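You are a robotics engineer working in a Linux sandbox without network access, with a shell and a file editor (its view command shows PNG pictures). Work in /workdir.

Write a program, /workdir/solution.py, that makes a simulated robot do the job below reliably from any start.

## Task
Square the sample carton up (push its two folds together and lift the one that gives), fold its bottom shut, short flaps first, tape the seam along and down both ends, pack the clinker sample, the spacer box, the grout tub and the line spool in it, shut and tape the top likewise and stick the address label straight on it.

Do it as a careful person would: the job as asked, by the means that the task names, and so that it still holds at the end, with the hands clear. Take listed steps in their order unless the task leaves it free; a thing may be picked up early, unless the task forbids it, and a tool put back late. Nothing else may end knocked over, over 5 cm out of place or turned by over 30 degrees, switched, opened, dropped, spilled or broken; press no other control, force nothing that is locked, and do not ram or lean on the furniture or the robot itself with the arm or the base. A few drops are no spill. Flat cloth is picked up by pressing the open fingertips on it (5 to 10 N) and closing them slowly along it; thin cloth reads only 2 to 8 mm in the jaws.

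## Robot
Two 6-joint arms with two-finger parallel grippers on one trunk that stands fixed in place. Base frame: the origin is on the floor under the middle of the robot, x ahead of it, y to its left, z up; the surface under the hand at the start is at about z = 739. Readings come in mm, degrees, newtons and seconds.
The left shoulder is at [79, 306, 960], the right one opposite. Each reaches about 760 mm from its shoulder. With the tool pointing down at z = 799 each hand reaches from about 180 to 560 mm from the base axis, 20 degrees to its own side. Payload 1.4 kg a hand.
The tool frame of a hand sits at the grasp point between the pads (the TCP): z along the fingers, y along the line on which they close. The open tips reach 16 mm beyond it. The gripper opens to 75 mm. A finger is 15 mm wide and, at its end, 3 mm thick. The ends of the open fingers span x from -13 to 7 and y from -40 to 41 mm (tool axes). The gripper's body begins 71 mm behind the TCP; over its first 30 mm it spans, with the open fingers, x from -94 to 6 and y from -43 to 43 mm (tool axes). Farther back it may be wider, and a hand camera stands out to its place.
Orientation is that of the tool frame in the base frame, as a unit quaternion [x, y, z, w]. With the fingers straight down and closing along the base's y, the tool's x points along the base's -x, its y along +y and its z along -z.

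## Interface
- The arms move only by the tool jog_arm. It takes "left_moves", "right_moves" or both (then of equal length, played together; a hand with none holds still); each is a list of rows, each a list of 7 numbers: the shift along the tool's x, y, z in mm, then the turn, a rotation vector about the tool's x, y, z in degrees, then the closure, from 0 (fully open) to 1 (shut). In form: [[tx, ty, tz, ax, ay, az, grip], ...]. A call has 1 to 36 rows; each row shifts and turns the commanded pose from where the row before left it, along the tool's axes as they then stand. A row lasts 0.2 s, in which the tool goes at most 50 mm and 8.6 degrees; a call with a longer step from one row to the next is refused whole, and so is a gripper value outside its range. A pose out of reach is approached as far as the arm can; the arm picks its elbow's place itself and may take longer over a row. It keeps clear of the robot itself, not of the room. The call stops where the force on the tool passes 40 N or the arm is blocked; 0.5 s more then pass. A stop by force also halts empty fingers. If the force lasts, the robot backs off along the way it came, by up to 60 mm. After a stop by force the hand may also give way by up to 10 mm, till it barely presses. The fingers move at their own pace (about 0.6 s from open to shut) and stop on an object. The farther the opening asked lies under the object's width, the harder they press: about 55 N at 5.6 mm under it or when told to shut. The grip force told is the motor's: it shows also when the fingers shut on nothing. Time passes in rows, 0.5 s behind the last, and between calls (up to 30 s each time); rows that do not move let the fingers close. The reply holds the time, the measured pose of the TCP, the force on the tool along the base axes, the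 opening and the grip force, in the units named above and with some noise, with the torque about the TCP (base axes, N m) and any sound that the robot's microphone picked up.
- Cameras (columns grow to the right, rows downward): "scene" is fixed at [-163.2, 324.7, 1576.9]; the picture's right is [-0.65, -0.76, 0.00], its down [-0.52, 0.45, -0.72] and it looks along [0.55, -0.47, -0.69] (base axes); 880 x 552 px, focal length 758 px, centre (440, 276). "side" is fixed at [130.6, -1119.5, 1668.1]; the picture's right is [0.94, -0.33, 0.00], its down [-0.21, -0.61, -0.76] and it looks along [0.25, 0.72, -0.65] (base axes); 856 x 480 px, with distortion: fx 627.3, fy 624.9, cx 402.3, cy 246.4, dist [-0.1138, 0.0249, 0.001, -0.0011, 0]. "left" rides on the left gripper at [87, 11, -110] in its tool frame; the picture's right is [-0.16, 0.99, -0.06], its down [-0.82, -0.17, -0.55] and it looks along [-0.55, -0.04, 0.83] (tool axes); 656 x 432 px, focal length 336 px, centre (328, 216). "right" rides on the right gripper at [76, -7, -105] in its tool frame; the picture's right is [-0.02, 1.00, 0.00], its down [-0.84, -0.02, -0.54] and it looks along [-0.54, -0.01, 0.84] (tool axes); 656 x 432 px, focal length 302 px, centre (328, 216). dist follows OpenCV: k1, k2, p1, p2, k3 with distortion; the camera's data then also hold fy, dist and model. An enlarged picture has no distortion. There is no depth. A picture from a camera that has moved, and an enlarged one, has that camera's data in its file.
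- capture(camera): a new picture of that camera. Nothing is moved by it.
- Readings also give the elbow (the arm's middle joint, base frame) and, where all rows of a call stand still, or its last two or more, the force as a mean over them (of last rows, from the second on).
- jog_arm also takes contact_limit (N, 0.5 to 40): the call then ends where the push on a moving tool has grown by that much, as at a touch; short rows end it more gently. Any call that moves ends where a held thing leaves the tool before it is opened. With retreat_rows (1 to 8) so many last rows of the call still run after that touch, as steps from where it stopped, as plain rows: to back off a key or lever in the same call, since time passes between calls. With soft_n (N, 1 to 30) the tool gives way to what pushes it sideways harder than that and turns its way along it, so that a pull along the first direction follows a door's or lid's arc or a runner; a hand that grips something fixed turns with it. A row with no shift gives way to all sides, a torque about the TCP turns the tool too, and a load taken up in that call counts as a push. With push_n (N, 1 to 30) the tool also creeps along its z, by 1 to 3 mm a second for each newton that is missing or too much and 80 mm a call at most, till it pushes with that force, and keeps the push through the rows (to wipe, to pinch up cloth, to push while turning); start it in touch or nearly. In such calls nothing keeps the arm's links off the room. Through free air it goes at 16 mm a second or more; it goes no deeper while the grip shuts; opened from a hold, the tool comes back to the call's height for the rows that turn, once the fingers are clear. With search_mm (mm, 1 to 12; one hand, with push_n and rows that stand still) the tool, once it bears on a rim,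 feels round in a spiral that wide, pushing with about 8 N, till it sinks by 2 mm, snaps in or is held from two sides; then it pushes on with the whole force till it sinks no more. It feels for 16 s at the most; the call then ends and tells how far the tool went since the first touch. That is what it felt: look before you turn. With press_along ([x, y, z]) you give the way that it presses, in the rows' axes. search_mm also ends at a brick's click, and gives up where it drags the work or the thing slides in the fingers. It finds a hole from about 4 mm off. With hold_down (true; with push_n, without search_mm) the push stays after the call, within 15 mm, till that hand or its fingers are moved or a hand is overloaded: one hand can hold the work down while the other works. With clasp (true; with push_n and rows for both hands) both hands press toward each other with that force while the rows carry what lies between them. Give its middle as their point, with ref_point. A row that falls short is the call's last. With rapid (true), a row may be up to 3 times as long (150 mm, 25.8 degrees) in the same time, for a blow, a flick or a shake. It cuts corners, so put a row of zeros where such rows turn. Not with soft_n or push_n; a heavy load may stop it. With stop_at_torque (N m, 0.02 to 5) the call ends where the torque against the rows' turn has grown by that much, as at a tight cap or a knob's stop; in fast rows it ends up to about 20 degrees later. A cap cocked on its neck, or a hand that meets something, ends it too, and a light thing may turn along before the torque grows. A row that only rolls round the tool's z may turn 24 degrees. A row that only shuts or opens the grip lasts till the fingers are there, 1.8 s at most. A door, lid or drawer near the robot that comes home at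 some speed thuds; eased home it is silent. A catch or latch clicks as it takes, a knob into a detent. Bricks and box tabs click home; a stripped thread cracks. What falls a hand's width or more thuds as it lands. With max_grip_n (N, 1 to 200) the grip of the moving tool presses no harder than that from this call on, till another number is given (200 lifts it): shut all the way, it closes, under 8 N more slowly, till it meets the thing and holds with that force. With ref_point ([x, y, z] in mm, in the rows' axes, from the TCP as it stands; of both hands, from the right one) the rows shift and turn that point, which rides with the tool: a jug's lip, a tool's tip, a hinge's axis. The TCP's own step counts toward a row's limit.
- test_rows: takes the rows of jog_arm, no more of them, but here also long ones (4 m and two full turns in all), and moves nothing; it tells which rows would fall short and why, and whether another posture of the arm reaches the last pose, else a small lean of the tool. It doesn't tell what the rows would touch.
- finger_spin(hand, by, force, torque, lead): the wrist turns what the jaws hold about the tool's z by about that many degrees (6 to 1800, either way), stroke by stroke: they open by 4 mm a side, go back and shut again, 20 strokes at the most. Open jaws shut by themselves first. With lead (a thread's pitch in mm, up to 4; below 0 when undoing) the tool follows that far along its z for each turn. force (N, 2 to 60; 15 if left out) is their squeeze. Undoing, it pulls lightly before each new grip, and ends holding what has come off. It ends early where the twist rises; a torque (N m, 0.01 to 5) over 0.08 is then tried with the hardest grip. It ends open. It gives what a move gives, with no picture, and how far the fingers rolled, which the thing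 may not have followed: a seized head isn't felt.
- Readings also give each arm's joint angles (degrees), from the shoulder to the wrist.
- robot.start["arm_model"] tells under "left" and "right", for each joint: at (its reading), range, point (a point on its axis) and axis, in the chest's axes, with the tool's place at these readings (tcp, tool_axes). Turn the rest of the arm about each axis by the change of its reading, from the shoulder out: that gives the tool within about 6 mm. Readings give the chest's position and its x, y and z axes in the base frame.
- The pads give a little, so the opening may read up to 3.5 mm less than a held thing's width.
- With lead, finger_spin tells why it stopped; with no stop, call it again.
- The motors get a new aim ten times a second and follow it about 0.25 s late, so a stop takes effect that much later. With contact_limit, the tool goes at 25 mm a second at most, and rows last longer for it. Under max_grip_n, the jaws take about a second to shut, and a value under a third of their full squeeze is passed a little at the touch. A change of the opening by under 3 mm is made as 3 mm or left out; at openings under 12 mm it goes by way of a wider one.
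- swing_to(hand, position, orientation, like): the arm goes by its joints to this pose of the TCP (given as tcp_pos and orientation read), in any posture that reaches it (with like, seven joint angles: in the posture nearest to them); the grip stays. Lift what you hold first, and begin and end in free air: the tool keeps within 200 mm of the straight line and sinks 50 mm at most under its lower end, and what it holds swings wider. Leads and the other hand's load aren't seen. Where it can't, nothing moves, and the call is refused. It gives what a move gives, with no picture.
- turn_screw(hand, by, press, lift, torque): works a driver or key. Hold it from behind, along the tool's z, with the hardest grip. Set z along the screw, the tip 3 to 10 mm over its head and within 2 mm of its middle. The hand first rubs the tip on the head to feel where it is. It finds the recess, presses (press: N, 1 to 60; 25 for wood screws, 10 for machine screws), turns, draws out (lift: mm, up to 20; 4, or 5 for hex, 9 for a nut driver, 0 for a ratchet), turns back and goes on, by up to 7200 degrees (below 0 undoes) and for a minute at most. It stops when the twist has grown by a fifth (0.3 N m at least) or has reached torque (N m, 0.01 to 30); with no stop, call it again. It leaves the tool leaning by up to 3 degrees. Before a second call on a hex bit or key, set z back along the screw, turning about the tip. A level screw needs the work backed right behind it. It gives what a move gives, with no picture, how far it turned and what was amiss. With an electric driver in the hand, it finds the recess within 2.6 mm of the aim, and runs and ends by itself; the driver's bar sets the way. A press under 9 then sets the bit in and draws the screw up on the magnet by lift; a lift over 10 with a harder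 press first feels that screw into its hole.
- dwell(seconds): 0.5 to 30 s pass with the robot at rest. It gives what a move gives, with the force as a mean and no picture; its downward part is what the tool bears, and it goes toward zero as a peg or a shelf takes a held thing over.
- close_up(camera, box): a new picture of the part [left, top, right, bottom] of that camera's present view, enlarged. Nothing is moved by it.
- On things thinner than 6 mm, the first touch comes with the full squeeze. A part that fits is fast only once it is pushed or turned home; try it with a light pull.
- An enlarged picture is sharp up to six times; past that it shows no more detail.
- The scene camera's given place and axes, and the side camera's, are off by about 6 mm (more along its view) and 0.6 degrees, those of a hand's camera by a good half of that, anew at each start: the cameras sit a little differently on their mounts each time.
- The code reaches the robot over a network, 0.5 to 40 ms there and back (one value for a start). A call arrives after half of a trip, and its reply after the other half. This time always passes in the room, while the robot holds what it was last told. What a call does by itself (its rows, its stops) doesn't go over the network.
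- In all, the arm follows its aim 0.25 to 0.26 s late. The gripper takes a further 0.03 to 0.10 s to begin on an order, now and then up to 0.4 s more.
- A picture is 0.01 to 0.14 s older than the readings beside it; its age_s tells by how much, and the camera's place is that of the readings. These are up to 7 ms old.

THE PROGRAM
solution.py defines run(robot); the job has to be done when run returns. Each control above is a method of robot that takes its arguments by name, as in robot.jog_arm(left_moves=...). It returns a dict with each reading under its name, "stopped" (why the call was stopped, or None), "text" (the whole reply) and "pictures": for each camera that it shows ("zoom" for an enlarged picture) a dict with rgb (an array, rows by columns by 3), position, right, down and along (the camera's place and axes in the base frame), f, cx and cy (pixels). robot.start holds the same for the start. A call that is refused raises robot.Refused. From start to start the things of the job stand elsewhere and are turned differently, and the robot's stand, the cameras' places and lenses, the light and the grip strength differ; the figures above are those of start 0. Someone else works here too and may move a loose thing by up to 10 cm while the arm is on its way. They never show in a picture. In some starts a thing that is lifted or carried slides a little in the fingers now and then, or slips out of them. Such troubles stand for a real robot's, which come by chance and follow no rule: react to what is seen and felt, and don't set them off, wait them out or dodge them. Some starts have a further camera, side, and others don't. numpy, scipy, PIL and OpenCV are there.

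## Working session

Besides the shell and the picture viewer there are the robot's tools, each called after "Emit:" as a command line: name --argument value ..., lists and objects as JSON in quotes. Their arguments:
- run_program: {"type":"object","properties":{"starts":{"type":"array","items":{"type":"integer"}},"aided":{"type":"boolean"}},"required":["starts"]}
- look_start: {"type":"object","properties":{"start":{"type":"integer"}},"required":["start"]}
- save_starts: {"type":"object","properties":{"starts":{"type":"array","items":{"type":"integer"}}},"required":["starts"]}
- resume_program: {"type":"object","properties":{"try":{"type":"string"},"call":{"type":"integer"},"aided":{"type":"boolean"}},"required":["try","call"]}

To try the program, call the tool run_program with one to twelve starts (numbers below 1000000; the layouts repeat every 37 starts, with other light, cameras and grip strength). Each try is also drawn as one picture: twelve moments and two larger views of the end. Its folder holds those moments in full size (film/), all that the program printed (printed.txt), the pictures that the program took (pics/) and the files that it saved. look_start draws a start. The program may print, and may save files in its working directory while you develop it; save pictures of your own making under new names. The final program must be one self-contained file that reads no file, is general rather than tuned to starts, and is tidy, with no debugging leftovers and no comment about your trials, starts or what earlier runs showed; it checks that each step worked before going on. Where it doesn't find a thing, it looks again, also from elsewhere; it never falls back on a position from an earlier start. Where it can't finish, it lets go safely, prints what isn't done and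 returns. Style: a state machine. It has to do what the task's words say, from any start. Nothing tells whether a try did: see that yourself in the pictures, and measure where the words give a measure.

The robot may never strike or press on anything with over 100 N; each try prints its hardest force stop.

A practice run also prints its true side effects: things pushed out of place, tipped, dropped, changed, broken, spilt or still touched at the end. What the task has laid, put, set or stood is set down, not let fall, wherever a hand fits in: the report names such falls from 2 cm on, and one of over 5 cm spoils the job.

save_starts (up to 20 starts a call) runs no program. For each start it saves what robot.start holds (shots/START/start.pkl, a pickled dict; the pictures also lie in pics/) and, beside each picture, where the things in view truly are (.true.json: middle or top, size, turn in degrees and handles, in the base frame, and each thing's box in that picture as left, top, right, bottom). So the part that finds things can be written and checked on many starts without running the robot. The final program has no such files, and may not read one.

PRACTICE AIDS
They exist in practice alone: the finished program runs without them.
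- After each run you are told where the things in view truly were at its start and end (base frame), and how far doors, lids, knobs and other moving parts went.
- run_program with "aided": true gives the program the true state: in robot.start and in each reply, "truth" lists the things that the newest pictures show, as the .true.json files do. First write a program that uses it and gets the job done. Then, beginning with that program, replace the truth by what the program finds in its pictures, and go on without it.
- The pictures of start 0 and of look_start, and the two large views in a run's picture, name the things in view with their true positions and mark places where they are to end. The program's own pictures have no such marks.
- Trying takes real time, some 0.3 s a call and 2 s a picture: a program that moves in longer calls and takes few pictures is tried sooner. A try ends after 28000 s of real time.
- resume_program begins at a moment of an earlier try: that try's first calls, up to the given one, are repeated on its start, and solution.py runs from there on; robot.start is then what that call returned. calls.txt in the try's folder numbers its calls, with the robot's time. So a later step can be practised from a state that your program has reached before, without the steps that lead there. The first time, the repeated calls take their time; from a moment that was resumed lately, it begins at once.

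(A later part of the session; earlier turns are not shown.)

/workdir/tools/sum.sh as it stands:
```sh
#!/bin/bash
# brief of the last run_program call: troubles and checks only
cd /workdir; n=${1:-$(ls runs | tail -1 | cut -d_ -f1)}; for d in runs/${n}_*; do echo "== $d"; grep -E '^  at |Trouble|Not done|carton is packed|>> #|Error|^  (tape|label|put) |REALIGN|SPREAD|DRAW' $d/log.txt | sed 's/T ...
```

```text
truly, at the start (base frame, mm): sample carton middle [514.0, -209.0, 738.0], turned -110.0 degrees; clinker sample middle [604.0, 153.0, 748.0], turned 12.0 degrees; sample carton inside top [472.0, -193.0, 820.0], turned -110.0 degrees; spacer box middle [441.0, 200.0, 755.0], turned 86.0 degrees; grout tub middle [458.0, 94.0, 756.0], turned -165.0 degrees; line spool middle [406.0, -2.0, 755.0], turned 26.0 degrees; address label middle [620.0, 40.0, 812.0], turned -91.0 degrees; sample carton front bottom flap middle [428.0, -177.0, 738.0], turned to 0.0 degrees (shut 90.0, open 0.0); sample carton left bottom flap middle [442.0, -150.0, 745.0], turned to 0.0 degrees (shut 90.0, open 0.0); sample carton back bottom flap middle [372.0, -327.0, 748.0], turned to 0.0 degrees (shut 90.0, open 0.0); sample carton left wall middle [524.0, -181.0, 745.0], turned to 2.0 degrees (shut 90.0, open 0.0); sample carton back wall middle [458.0, -359.0, 748.0], turned to 178.0 degrees (shut 90.0, open 0.0); sample carton right wall middle [447.0, -387.0, 741.0], turned to 2.0 degrees (shut 90.0, open 0.0); sample carton left top flap middle [606.0, -211.0, 745.0], turned to 0.0 degrees (shut 90.0, open 0.0); sample carton front top flap middle [599.0, -241.0, 738.0], turned to 0.0 degrees (shut 90.0, open 0.0); sample carton back top flap middle [543.0, -391.0, 748.0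], turned to 0.0 degrees (shut 90.0, open 0.0)
truly, at the end (base frame, mm): sample carton middle [539.0, -179.0, 789.0], turned -56.0 degrees; clinker sample middle [432.0, -214.0, 755.0], turned -58.0 degrees; sample carton inside top [471.0, -224.0, 744.0], turned -56.0 degrees; spacer box middle [500.0, -201.0, 762.0], turned -57.0 degrees; grout tub middle [495.0, -286.0, 764.0], turned 153.0 degrees; line spool middle [460.0, -134.0, 762.0], turned 163.0 degrees; address label middle [436.0, -242.0, 842.0], turned -146.0 degrees; sample carton back wall middle [400.0, -265.0, 789.0], turned to 87.8 degrees (shut 90.0, open 0.0); sample carton back top flap middle [433.0, -242.0, 840.0], turned to 90.2 degrees (shut 90.0, open 0.0); sample carton right top flap middle [510.0, -280.0, 836.0], turned to 89.9 degrees (shut 90.0, open 0.0); red tape gun middle [500.0, -636.0, 766.0], turned 14.0 degrees; sample carton back bottom flap middle [433.0, -242.0, 738.0], turned to 90.0 degrees (shut 90.0, open 0.0); sample carton right wall middle [531.0, -315.0, 789.0], turned to 92.2 degrees (shut 90.0, open 0.0); sample carton left top flap middle [428.0, -164.0, 836.0], turned to 89.9 degrees (shut 90.0, open 0.0); crayon pack middle [577.0, 247.0, 748.0], turned 14.0 degrees; sample carton front top flap middle [505.0, -202.0, 840.0], turned to 90.2 degrees (shut 90.0, open 0.0)
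truly, parts that move: sample carton front bottom flap turns from 90 (shut) to 0 (open) degrees: 0 at the start, -21.4 to 90.3 on the way, 90 at the end; sample carton left bottom flap turns from 90 (shut) to 0 (open) degrees: 0 at the start, 0 to 126.4 on the way, 89.7 at the end; sample carton back bottom flap turns from 90 (shut) to 0 (open) degrees: 0 at the start, -20.3 to 90.3 on the way, 90 at the end; sample carton left wall turns from 90 (shut) to 0 (open) degrees: 2 at the start, 2 to 135 on the way, 92.2 at the end; sample carton back wall turns from 90 (shut) to 0 (open) degrees: 178 at the start, 45 to 178 on the way, 87.8 at the end; sample carton right wall turns from 90 (shut) to 0 (open) degrees: 2 at the start, 2 to 135 on the way, 92.2 at the end; sample carton left top flap turns from 90 (shut) to 0 (open) degrees: 0 at the start, -2.4 to 122 on the way, 89.9 at the end; sample carton front top flap turns from 90 (shut) to 0 (open) degrees: 0 at the start, -20.6 to 90.3 on the way, 90.2 at the end

start 29: the program ran to its end; ended at 843 s after 740 calls; force stops 0; side effects: parcel gun is still touched; picture: runs/092_start29/film.png
truly, at the start (base frame, mm): sample carton middle [526.0, -323.0, 746.0], turned -90.0 degrees; clinker sample middle [348.0, -51.0, 757.0], turned 56.0 degrees; sample carton inside top [481.0, -323.0, 828.0], turned -90.0 degrees; spacer box middle [411.0, 182.0, 761.0], turned -59.0 degrees; grout tub middle [347.0, 77.0, 764.0], turned 61.0 degrees; line spool middle [509.0, -154.0, 763.0], turned 28.0 degrees; address label middle [607.0, -3.0, 819.0], turned -87.0 degrees; sample carton left bottom flap middle [438.0, -293.0, 753.0], turned to 0.0 degrees (shut 90.0, open 0.0); sample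 carton front bottom flap middle [434.0, -324.0, 746.0], turned to 0.0 degrees (shut 90.0, open 0.0); sample carton back bottom flap middle [435.0, -483.0, 755.0], turned to 0.0 degrees (shut 90.0, open 0.0); sample carton left wall middle [526.0, -293.0, 753.0], turned to 2.0 degrees (shut 90.0, open 0.0); sample carton right bottom flap middle [439.0, -514.0, 749.0], turned to -0.0 degrees (shut 90.0, open 0.0); sample carton back wall middle [526.0, -483.0, 755.0], turned to 178.0 degrees (shut 90.0, open 0.0); crayon pack middle [537.0, 200.0, 755.0], turned -17.0 degrees; sample carton right wall middle [526.0, -513.0, 749.0], turned to 2.0 degrees (shut 90.0, open 0.0); sample carton left top flap middle [613.0, -293.0, 753.0], turned to 0.0 degrees (shut 90.0, open 0.0)
truly, at the end (base frame, mm): sample carton middle [394.0, -262.0, 876.0], turned -61.0 degrees; clinker sample middle [403.0, 14.0, 757.0], turned 29.0 degrees; sample carton inside top [466.0, -223.0, 920.0], turned -61.0 degrees; spacer box middle [411.0, 182.0, 761.0], turned -59.0 degrees; grout tub middle [347.0, 77.0, 764.0], turned 61.0 degrees; line spool middle [330.0, 150.0, 763.0], turned -3.0 degrees; address label middle [607.0, -3.0, 819.0], turned -87.0 degrees; red tape gun middle [596.0, -473.0, 1000.0], turned 117.0 degrees; sample carton left bottom flap middle [431.0, -157.0, 923.0], turned to 88.8 degrees (shut 90.0, open 0.0); sample carton back bottom flap middle [506.0, -194.0, 951.0], turned to 53.1 degrees (shut 90.0, open 0.0); sample carton left wall middle [411.0, -122.0, 876.0], turned to 92.0 degrees (shut 90.0, open 0.0); sample carton front bottom flap middle [423.0, -247.0, 951.0], turned to 53.1 degrees (shut 90.0, open 0.0); sample carton back wall middle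 [535.0, -179.0, 876.0], turned to 88.0 degrees (shut 90.0, open 0.0); sample carton right bottom flap middle [497.0, -284.0, 923.0], turned to 88.8 degrees (shut 90.0, open 0.0); sample carton left top flap middle [411.0, -122.0, 788.0], turned to -0.0 degrees (shut 90.0, open 0.0); sample carton right wall middle [518.0, -318.0, 876.0], turned to 92.0 degrees (shut 90.0, open 0.0)
truly, parts that move: sample carton left bottom flap turns from 90 (shut) to 0 (open) degrees: 0 at the start, 0 to 127.9 on the way, 88.8 at the end; sample carton front bottom flap turns from 90 (shut) to 0 (open) degrees: 0 at the start, -21.4 to 90.3 on the way, 53.1 at the end; sample carton back bottom flap turns from 90 (shut) to 0 (open) degrees: 0 at the start, -20.1 to 90.3 on the way, 53.1 at the end; sample carton left wall turns from 90 (shut) to 0 (open) degrees: 2 at the start, 2 to 135 on the way, 92 at the end; sample carton right bottom flap turns from 90 (shut) to 0 (open) degrees: -0 at the start, -2.7 to 126 on the way, 88.8 at the end; sample carton back wall turns from 90 (shut) to 0 (open) degrees: 178 at the start, 45 to 178 on the way, 88 at the end; sample carton right wall turns from 90 (shut) to 0 (open) degrees: 2 at the start, 2 to 135 on the way, 92 at the end; sample carton left top flap turns from 90 (shut) to 0 (open) degrees: 0 at the start, -0.1 to 0 on the way, -0 at the end

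start 31: the program ran to its end; ended at 1888 s after 1688 calls; force stops 0; side effects: none; picture: runs/092_start31/film.png
truly, at the start (base frame, mm): clinker sample middle [434.0, -62.0, 746.0], turned 95.0 degrees; sample carton inside top [411.0, -322.0, 817.0], turned -79.0 degrees; spacer box middle [451.0, 94.0, 749.0], turned -131.0 degrees; grout tub middle [503.0, 15.0, 753.0], turned 108.0 degrees; line spool middle [567.0, -98.0, 751.0], turned 74.0 degrees; address label middle [673.0, -84.0, 808.0], turned -86.0 degrees; sample carton left bottom flap middle [363.0, -301.0, 742.0], turned to 0.0 degrees (shut 90.0, open 0.0); sample carton front bottom flap middle [365.0, -331.0, 735.0], turned to 0.0 degrees (shut 90.0, open 0.0); sample carton left wall middle [449.0, -283.0, 742.0], turned to 2.0 degrees (shut 90.0, open 0.0); sample carton left top flap middle [534.0, -266.0, 742.0], turned to 0.0 degrees (shut 90.0, open 0.0); sample carton back bottom flap middle [396.0, -488.0, 744.0], turned to 0.0 degrees (shut 90.0, open 0.0); sample carton front top flap middle [544.0, -295.0, 735.0], turned to 0.0 degrees (shut 90.0, open 0.0); sample carton back wall middle [486.0, -470.0, 744.0], turned to 178.0 degrees (shut 90.0, open 0.0); sample carton right bottom flap middle [406.0, -516.0, 738.0], turned to -0.0 degrees (shut 90.0, open 0.0); sample carton right wall middle [492.0, -500.0, 738.0], turned to 2.0 degrees (shut 90.0, open 0.0); crayon pack middle [639.0, 130.0, 744.0], turned -9.0 degrees
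truly, at the end (base frame, mm): sample carton middle [545.0, -156.0, 786.0], turned -55.0 degrees; clinker sample middle [441.0, -189.0, 753.0], turned -58.0 degrees; sample carton inside top [478.0, -203.0, 741.0], turned -55.0 degrees; spacer box middle [510.0, -175.0, 756.0], turned 126.0 degrees; grout tub middle [502.0, -263.0, 760.0], turned 83.0 degrees; line spool middle [464.0, -112.0, 758.0], turned -54.0 degrees; address label middle [443.0, -222.0, 838.0], turned -144.0 degrees; sample carton back wall middle [408.0, -244.0, 786.0], turned to 87.7 degrees (shut 90.0, open 0.0); sample carton back top flap middle [441.0, -221.0, 836.0], turned to 90.2 degrees (shut 90.0, open 0.0); sample carton right top flap middle [519.0, -257.0, 832.0], turned to 89.9 degrees (shut 90.0, open 0.0); sample carton back bottom flap middle [441.0, -221.0, 735.0], turned to 90.0 degrees (shut 90.0, open 0.0); sample carton right wall middle [541.0, -292.0, 786.0], turned to 92.3 degrees (shut 90.0, open 0.0); sample carton left top flap middle [434.0, -143.0, 832.0], turned to 89.9 degrees (shut 90.0, open 0.0); sample carton right bottom flap middle [519.0, -257.0, 739.0], turned to 89.7 degrees (shut 90.0, open 0.0); red tape gun middle [513.0, -734.0, 762.0], turned 6.0 degrees; sample carton front top flap middle [512.0, -179.0, 836.0], turned to 90.2 degrees (shut 90.0, open 0.0)
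truly, parts that move: sample carton left bottom flap turns from 90 (shut) to 0 (open) degrees: 0 at the start, -1.2 to 127.6 on the way, 89.7 at the end; sample carton front bottom flap turns from 90 (shut) to 0 (open) degrees: 0 at the start, -21.1 to 90.3 on the way, 90 at the end; sample carton left wall turns from 90 (shut) to 0 (open) degrees: 2 at the start, 2 to 135 on the way, 92.3 at the end; sample carton left top flap turns from 90 (shut) to 0 (open) degrees: 0 at the start, -3.7 to 123.1 on the way, 89.9 at the end; sample carton back bottom flap turns from 90 (shut) to 0 (open) degrees: 0 at the start, -20.8 to 90.3 on the way, 90 at the end; sample carton front top flap turns from 90 (shut) to 0 (open) degrees: 0 at the start, -20.4 to 90.3 on the way, 90.2 at the end; sample carton back wall turns from 90 (shut) to 0 (open) degrees: 178 at the start, 45 to 178 on the way, 87.7 at the end; sample carton right bottom flap turns from 90 (shut) to 0 (open) degrees: -0 at the start, -0 to 125.8 on the way, 89.7 at the end

start 32: the program ran to its end; ended at 1446 s after 1301 calls; force stops 0; side effects: parcel gun is still touched; picture: runs/092_start32/film.png
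truly, at the start (base frame, mm): sample carton middle [450.0, -191.0, 741.0], turned -96.0 degrees; clinker sample middle [369.0, 13.0, 752.0], turned -165.0 degrees; sample carton inside top [405.0, -186.0, 823.0], turned -96.0 degrees; spacer box middle [525.0, 123.0, 756.0], turned -16.0 degrees; grout tub middle [411.0, 122.0, 760.0], turned -85.0 degrees; line spool middle [313.0, 164.0, 759.0], turned 63.0 degrees; address label middle [553.0, 7.0, 815.0], turned -84.0 degrees; sample carton left bottom flap middle [366.0, -151.0, 748.0], turned to 0.0 degrees (shut 90.0, open 0.0); sample carton front bottom flap middle [359.0, -180.0, 741.0], turned to 0.0 degrees (shut 90.0, open 0.0); sample carton left wall middle [453.0, -161.0, 748.0], turned to 2.0 degrees (shut 90.0, open 0.0); sample carton back bottom flap middle [341.0, -339.0, 751.0], turned to 0.0 degrees (shut 90.0, open 0.0); sample carton right bottom flap middle [342.0, -370.0, 744.0], turned to -0.0 degrees (shut 90.0, open 0.0); sample carton back wall middle [432.0, -349.0, 751.0], turned to 178.0 degrees (shut 90.0, open 0.0); crayon pack middle [474.0, 253.0, 751.0], turned 0.0 degrees; sample carton left top flap middle [540.0, -170.0, 748.0], turned to 0.0 degrees (shut 90.0, open 0.0); sample carton front top flap middle [541.0, -201.0, 741.0], turned to 0.0 degrees (shut 90.0, open 0.0)
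truly, at the end (base frame, mm): sample carton middle [535.0, -182.0, 792.0], turned -55.0 degrees; clinker sample middle [432.0, -226.0, 759.0], turned -57.0 degrees; sample carton inside top [468.0, -228.0, 747.0], turned -55.0 degrees; spacer box middle [502.0, -212.0, 763.0], turned -55.0 degrees; grout tub middle [497.0, -294.0, 767.0], turned -141.0 degrees; line spool middle [457.0, -147.0, 766.0], turned 22.0 degrees; address label middle [553.0, 7.0, 815.0], turned -84.0 degrees; red tape gun middle [535.0, -578.0, 828.0], turned 23.0 degrees; spare tape roll middle [559.0, -785.0, 764.0], turned 96.0 degrees; sample carton right wall middle [530.0, -319.0, 792.0], turned to 91.1 degrees (shut 90.0, open 0.0); sample carton right top flap middle [508.0, -285.0, 839.0], turned to 90.0 degrees (shut 90.0, open 0.0); crayon pack middle [474.0, 253.0, 751.0], turned 0.0 degrees; sample carton back wall middle [398.0, -272.0, 792.0], turned to 88.9 degrees (shut 90.0, open 0.0); sample carton back top flap middle [432.0, -249.0, 842.0], turned to 90.2 degrees (shut 90.0, open 0.0); sample carton back bottom flap middle [432.0, -249.0, 741.0], turned to 90.0 degrees (shut 90.0, open 0.0); sample carton front top flap middle [501.0, -205.0, 842.0], turned to 90.3 degrees (shut 90.0, open 0.0)
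truly, parts that move: sample carton left bottom flap turns from 90 (shut) to 0 (open) degrees: 0 at the start, 0 to 128.5 on the way, 89.7 at the end; sample carton front bottom flap turns from 90 (shut) to 0 (open) degrees: 0 at the start, -21.6 to 90.3 on the way, 90 at the end; sample carton left wall turns from 90 (shut) to 0 (open) degrees: 2 at the start, 2 to 135 on the way, 91.1 at the end; sample carton back bottom flap turns from 90 (shut) to 0 (open) degrees: 0 at the start, -20.9 to 90.3 on the way, 90 at the end; sample carton right bottom flap turns from 90 (shut) to 0 (open) degrees: -0 at the start, -0 to 126.1 on the way, 89.8 at the end; sample carton back wall turns from 90 (shut) to 0 (open) degrees: 178 at the start, 45 to 178 on the way, 88.9 at the end; sample carton left top flap turns from 90 (shut) to 0 (open) degrees: 0 at the start, -0.1 to 124.3 on the way, 90 at the end; sample carton front top flap turns from 90 (shut) to 0 (open) degrees: 0 at the start, -21.1 to 90.3 on the way, 90.3 at the end

start 33: the program ran to its end; ended at 1302 s after 1077 calls; force stops 0; side effects: none; picture: runs/092_start33/film.png
truly, at the start (base frame, mm): sample carton middle [384.0, -266.0, 743.0], turned -85.0 degrees; clinker sample middle [293.0, -31.0, 754.0], turned -95.0 degrees; sample carton inside top [340.0, -270.0, 824.0], turned -85.0 degrees; spacer box middle [371.0, -79.0, 758.0], turned -123.0 degrees; grout tub middle [390.0, 83.0, 759.0], turned -136.0 degrees; line spool middle [314.0, 75.0, 760.0], turned -179.0 degrees; address label middle [530.0, -57.0, 816.0], turned -80.0 degrees; sample carton front bottom flap middle [293.0, -274.0, 743.0], turned to 0.0 degrees (shut 90.0, open 0.0); sample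 carton left bottom flap middle [294.0, -244.0, 749.0], turned to 0.0 degrees (shut 90.0, open 0.0); sample carton back bottom flap middle [307.0, -434.0, 752.0], turned to 0.0 degrees (shut 90.0, open 0.0); sample carton left wall middle [381.0, -236.0, 749.0], turned to 2.0 degrees (shut 90.0, open 0.0); sample carton back wall middle [398.0, -425.0, 752.0], turned to 178.0 degrees (shut 90.0, open 0.0); sample carton left top flap middle [468.0, -228.0, 749.0], turned to 0.0 degrees (shut 90.0, open 0.0); sample carton front top flap middle [475.0, -258.0, 743.0], turned to 0.0 degrees (shut 90.0, open 0.0); sample carton back top flap middle [489.0, -417.0, 752.0], turned to 0.0 degrees (shut 90.0, open 0.0); crayon pack middle [509.0, 177.0, 752.0], turned -12.0 degrees
truly, at the end (base frame, mm): 
truly, parts that move: sample carton front bottom flap turns from 90 (shut) to 0 (open) degrees: 0 at the start, -21.3 to 90.3 on the way, 90.2 at the end; sample carton left bottom flap turns from 90 (shut) to 0 (open) degrees: 0 at the start, 0 to 127 on the way, 89.9 at the end; sample carton back bottom flap turns from 90 (shut) to 0 (open) degrees: 0 at the start, -21 to 90.3 on the way, 90.2 at the end; sample carton left wall turns from 90 (shut) to 0 (open) degrees: 2 at the start, 2 to 135 on the way, 92.3 at the end; sample carton back wall turns from 90 (shut) to 0 (open) degrees: 178 at the start, 45 to 178 on the way, 87.7 at the end; sample carton left top flap turns from 90 (shut) to 0 (open) degrees: 0 at the start, 0 to 12.1 on the way, 1.1 at the end; sample carton front top flap turns from 90 (shut) to 0 (open) degrees: 0 at the start, -1 to 2.3 on the way, 1.3 at the end; sample carton back top flap turns from 90 (shut) to 0 (open) degrees: 0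 at the start, -7.4 to 2.4 on the way, 2.4 at the end

start 34: the program ran to its end; ended at 1633 s after 1453 calls; force stops 0; side effects: none; picture: runs/092_start34/film.png
truly, at the start (base frame, mm): sample carton middle [462.0, -249.0, 744.0], turned -92.0 degrees; clinker sample middle [288.0, -31.0, 755.0], turned -83.0 degrees; sample carton inside top [417.0, -248.0, 825.0], turned -92.0 degrees; spacer box middle [376.0, 32.0, 758.0], turned -161.0 degrees; grout tub middle [412.0, -58.0, 761.0], turned -76.0 degrees; line spool middle [386.0, 130.0, 760.0], turned 62.0 degrees; address label middle [524.0, -17.0, 817.0], turned -86.0 degrees; sample carton left bottom flap middle [376.0, -216.0, 750.0], turned to 0.0 degrees (shut 90.0, open 0.0); sample carton front bottom flap middle [371.0, -246.0, 744.0], turned to 0.0 degrees (shut 90.0, open 0.0); sample carton left wall middle [463.0, -219.0, 750.0], turned to 2.0 degrees (shut 90.0, open 0.0); sample carton back bottom flap middle [365.0, -406.0, 753.0], turned to 0.0 degrees (shut 90.0, open 0.0); sample carton back wall middle [456.0, -409.0, 753.0], turned to 178.0 degrees (shut 90.0, open 0.0); crayon pack middle [458.0, 232.0, 754.0], turned 10.0 degrees; sample carton left top flap middle [551.0, -223.0, 750.0], turned to 0.0 degrees (shut 90.0, open 0.0); sample carton front top flap middle [553.0, -253.0, 744.0], turned to 0.0 degrees (shut 90.0, open 0.0); sample carton back top flap middle [547.0, -413.0, 753.0], turned to 0.0 degrees (shut 90.0, open 0.0)
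truly, at the end (base frame, mm): sample carton middle [520.0, -204.0, 794.0], turned -58.0 degrees; clinker sample middle [412.0, -239.0, 762.0], turned -59.0 degrees; sample carton inside top [450.0, -246.0, 750.0], turned -58.0 degrees; spacer box middle [485.0, -229.0, 765.0], turned -58.0 degrees; grout tub middle [474.0, -314.0, 768.0], turned -74.0 degrees; line spool middle [443.0, -159.0, 767.0], turned 152.0 degrees; address label middle [419.0, -264.0, 847.0], turned -146.0 degrees; sample carton back wall middle [377.0, -284.0, 794.0], turned to 87.8 degrees (shut 90.0, open 0.0); sample carton back top flap middle [412.0, -263.0, 845.0], turned to 90.2 degrees (shut 90.0, open 0.0); crayon pack middle [458.0, 232.0, 754.0], turned 10.0 degrees; red tape gun middle [457.0, -610.0, 771.0], turned 27.0 degrees; sample carton right top flap middle [487.0, -303.0, 841.0], turned to 89.9 degrees (shut 90.0, open 0.0); sample carton right wall middle [507.0, -339.0, 794.0], turned to 92.2 degrees (shut 90.0, open 0.0); sample carton back bottom flap middle [412.0, -263.0, 744.0], turned to 90.0 degrees (shut 90.0, open 0.0); sample carton left top flap middle [410.0, -184.0, 841.0], turned to 89.9 degrees (shut 90.0, open 0.0); sample carton front top flap middle [485.0, -225.0, 845.0], turned to 90.2 degrees (shut 90.0, open 0.0)
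truly, parts that move: sample carton left bottom flap turns from 90 (shut) to 0 (open) degrees: 0 at the start, 0 to 127.8 on the way, 89.7 at the end; sample carton front bottom flap turns from 90 (shut) to 0 (open) degrees: 0 at the start, -21.3 to 90.3 on the way, 90 at the end; sample carton left wall turns from 90 (shut) to 0 (open) degrees: 2 at the start, 2 to 135 on the way, 92.2 at the end; sample carton back bottom flap turns from 90 (shut) to 0 (open) degrees: 0 at the start, -20.8 to 90.3 on the way, 90 at the end; sample carton back wall turns from 90 (shut) to 0 (open) degrees: 178 at the start, 45 to 178 on the way, 87.8 at the end; sample carton left top flap turns from 90 (shut) to 0 (open) degrees: 0 at the start, -0.6 to 120.4 on the way, 89.9 at the end; sample carton front top flap turns from 90 (shut) to 0 (open) degrees: 0 at the start, -21.1 to 90.3 on the way, 90.2 at the end; sample carton back top flap turns from 90 (shut) to 0 (open) degrees: 0 at the start, -20.8 to 90.3 on the way, 90.2 at the end
```

```bash
cd /workdir && tools/sum.sh 092 2>&1 | head -150
```

```text
== runs/092_start22
 175 DRAW  at square
! square the carton up: the carton did not open
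  at clear>park>bring>take
! square the carton up: the left hand did not get the spacer box
  at clear>park>bring>take
! square the carton up: the left hand did not get the spacer box
  at clear>park>bring>take>jog
! square the carton up: stopped in row 3 (left hand): the held thing left the tool; the commanded pose is now the measured one
  at clear>park>bring>take
! square the carton up: the left hand did not get the spacer box
  at clear>park>bring>take
! square the carton up: the left hand did not get the spacer box
  at clear>park>bring>take
! square the carton up: the left hand did not get the spacer box
Not done: square the carton up; shut and tape the bottom; pack the grout tub; pack the line spool; pack the clinker sample; pack the spacer box; shut and tape the top; st
== runs/092_start23
 258 REALIGN 286 SPREAD 402 REALIGN  at fold_long>choose>choose
! shut and tape the bottom: there is no room to keep the long flaps down
  at fold_long>choose>choose
! shut and tape the bottom: there is no room to keep the long flaps down
  at fold_long>choose>choose
! shut and tape the bottom: there is no room to keep the long flaps down
  at fold_long>choose>choose
! shut and tape the bottom: there is no room to keep the long flaps down
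  at fold_long>choose>choose
! shut and tape the bottom: there is no room to keep the long flaps down
  at fold_long>choose>choose
! shut and tape the bottom: there is no room to keep the long flaps down
  at fold_long>choose>choose
! shut and tape the bottom: there is no room to keep the long flaps down
Not done: shut and tape the bottom; pack the grout tub; pack the line spool; pack the clinker sample; pack the spacer box; shut and tape the top; stick the label on; put 
== runs/092_start24
 182 DRAW 372 REALIGN 400 SPREAD 512 REALIGN  at fold_long>choose>choose
! shut and tape the bottom: there is no room to keep the long flaps down
  at fold_long>choose>choose
! shut and tape the bottom: there is no room to keep the long flaps down
  at fold_long>choose>choose
! shut and tape the bottom: there is no room to keep the long flaps down
  at fold_long>choose>choose
! shut and tape the bottom: there is no room to keep the long flaps down
  at fold_long>choose>choose
! shut and tape the bottom: there is no room to keep the long flaps down
  at fold_long>choose>choose
! shut and tape the bottom: there is no room to keep the long flaps down
  at fold_long>choose>choose
! shut and tape the bottom: there is no room to keep the long flaps down
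Not done: shut and tape the bottom; pack the grout tub; pack the line spool; pack the clinker sample; pack the spacer box; shut and tape the top; stick the label on; put 
== runs/092_start25
 142 DRAW 292 REALIGN 322 SPREAD 401 REALIGN  tape 0000000000000 9999999999000 (True, False, True)
  at tape
! shut and tape the bottom: the tape does not lie along the seam and down both ends
  at tape>choose>choose
! shut and tape the bottom: there is no room to hold the carton for taping
TypeError: _() takes 3 positional arguments but 4 were given
== runs/092_start26
 175 DRAW 361 SPREAD 401 REALIGN 503 REALIGN  at fold_long>choose>choose
! shut and tape the bottom: there is no room to keep the long flaps down
  at fold_long>choose>choose
! shut and tape the bottom: there is no room to keep the long flaps down
 604 REALIGN  tape 9999999999510 9999999999100 (True, True, True)
 909 REALIGN 937 SPREAD  grout m10 (-16 -64 -28) 30  line m1 (39 73 -30) -68  clinker m2 (-28 23 -34) 0 1112 REALIGN  spacer m2 (40 -8 -28) 0 1305 REALIGN  tape 9999999------ 9999999999999 (True, True, True)
  label (-3 1 3 1 -1 -1) q0.61 true (-2 1 -2) -1 tilt 40
  label (0 -3 0 0 0 0) q0.50 true (-1 2 -4) 0 tilt 0
The carton is packed, taped and labelled.
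== runs/092_start27
 181 DRAW 373 SPREAD 489 REALIGN  tape 9999999999900 ------------- (True, True, True)
 835 REALIGN 863 SPREAD  grout m10 (-14 -71 -28) -51  line m8 (34 77 -28) 82  clinker m0 (-25 26 -34) 2 1082 REALIGN  at pack>bring>put>travel>jog
! pack the spacer box: stopped in row 33 (right hand): the held thing left the tool; the commanded pose is now the measured one
  spacer m1 (43 -5 -30) 0 1361 REALIGN  tape 9999999999999 ------------- (True, True, True)
  label (-1 1 2 2 0 0) q0.53 true (0 1 -2) 0 tilt 40
  label (0 4 0 0 0 0) q0.50 true (-2 0 -5) 0 tilt 0
  at tidy>shift_gun>bring>take>jog
! put the tape gun back: stopped in row 6 (right hand): the held thing left the tool; the commanded pose is now the measured one
The carton is packed, taped and labelled.
== runs/092_start28
 140 DRAW 290 SPREAD 367 REALIGN  tape 9999999999700 ------------- (True, True, True)
 713 REALIGN 741 SPREAD  grout m10 (-14 -73 -28) 29  line m8 (36 76 -30) 40  clinker m0 (-30 23 -36) 0 964 REALIGN  spacer m1 (37 -7 -30) 0 1114 REALIGN 1179 REALIGN  tape 9999999999999 ------------- (True, True, True)
  label (1 -1 3 2 0 0) q0.60 true (2 -1 -3) 0 tilt 40
  label (-6 8 0 0 0 0) q0.46 true (-1 2 -5) 0 tilt 0
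The carton is packed, taped and labelled.
== runs/092_start29
 222 DRAW 418 SPREAD 540 REALIGN  at tape>choose>choose
! shut and tape the bottom: there is no room to hold the carton for taping
TypeError: _() takes 3 positional arguments but 4 were given
== runs/092_start31
 361 SPREAD 479 REALIGN  at fold_long>choose>choose
! shut and tape the bottom: there is no room to keep the long flaps down
  at fold_long>choose>choose
! shut and tape the bottom: there is no room to keep the long flaps down
  at fold_long>choose>choose
! shut and tape the bottom: there is no room to keep the long flaps down
  tape 999999999---- ------------- (True, True, True)
 875 REALIGN 903 SPREAD  grout m10 (-14 -73 -28) -41  line m3 (37 76 -30) 0  clinker m0 (-25 23 -34) 0 1118 REALIGN  spacer m0 (43 -6 -32) 0 1270 REALIGN 1337 REALIGN  tape 999---------- ------------- (True, True, True)
  label (2 0 2 1 0 1) q0.68 true (2 0 -2) 1 tilt 40
  label (-8 0 0 0 0 -1) q0.52 true (-2 2 -5) 0 tilt 0
The carton is packed, taped and labelled.
== runs/092_start32
 140 DRAW 290 REALIGN 318 SPREAD 391 REALIGN  tape 9999999976100 ------------- (True, True, True)
 740 SPREAD  grout m10 (-14 -74 -26) -84  line m8 (36 72 -28) 77  clinker m1 (-27 22 -34) 0   >> # 986 the right forearm leant on something, up to 6 N 
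  spacer m1 (42 -7 -30) 0 994 REALIGN  at tape>put
! shut and tape the top: something is in the way of the tape gun
TypeError: _() takes 3 positional arguments but 4 were given
== runs/092_start33
  at clear>shift_gun>bring>take>jog
! square the carton up: stopped in row 9 (right hand): the held thing left the tool; the commanded pose is now the measured one
 322 DRAW 480 REALIGN 510 SPREAD 628 REALIGN  tape 9999999999421 ------------- (True, True, True)
  at tip_over>inspect>follow
! pack the grout tub: the carton is not as expected
  at recover>inspect>follow
! pack the grout tub: the carton is not as expected
  at recover>inspect>follow
! pack the grout tub: the carton is not as expected
  at recover>inspect>follow
! pack the grout tub: the carton is not as expected
  at recover>inspect>follow
! pack the grout tub: the carton is not as expected
  at recover>inspect>follow
! pack the grout tub: the carton is not as expected
  at recover>inspect>follow
! pack the grout tub: the carton is not as expected
  at recover>inspect>follow
! pack the grout tub: the carton is not as expected
Not done: pack the grout tub; pack the line spool; pack the clinker sample; pack the spacer box; shut and tape the top; stick the label on; put the tape gun back
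== runs/092_start34
  at clear>park>bring>take
! square the carton up: the left hand did not get the grout tub
 274 DRAW 422 SPREAD 497 REALIGN  tape 999999999930- ------------- (True, True, True)
 830 SPREAD  grout m10 (-15 -73 -28) -14  line m8 (37 75 -28) 31  clinker m6 (-32 23 -34) 0  spacer m0 (40 -7 -32) 1 1104 REALIGN  tape 9999999999999 ------------- (True, True, True)
  label (2 -1 5 3 1 -1) q0.65 true (1 -1 0) 0 tilt 40
  label (-1 14 0 0 0 2) q0.56 true (-1 0 -5) 1 tilt 0
The carton is packed, taped and labelled.
```

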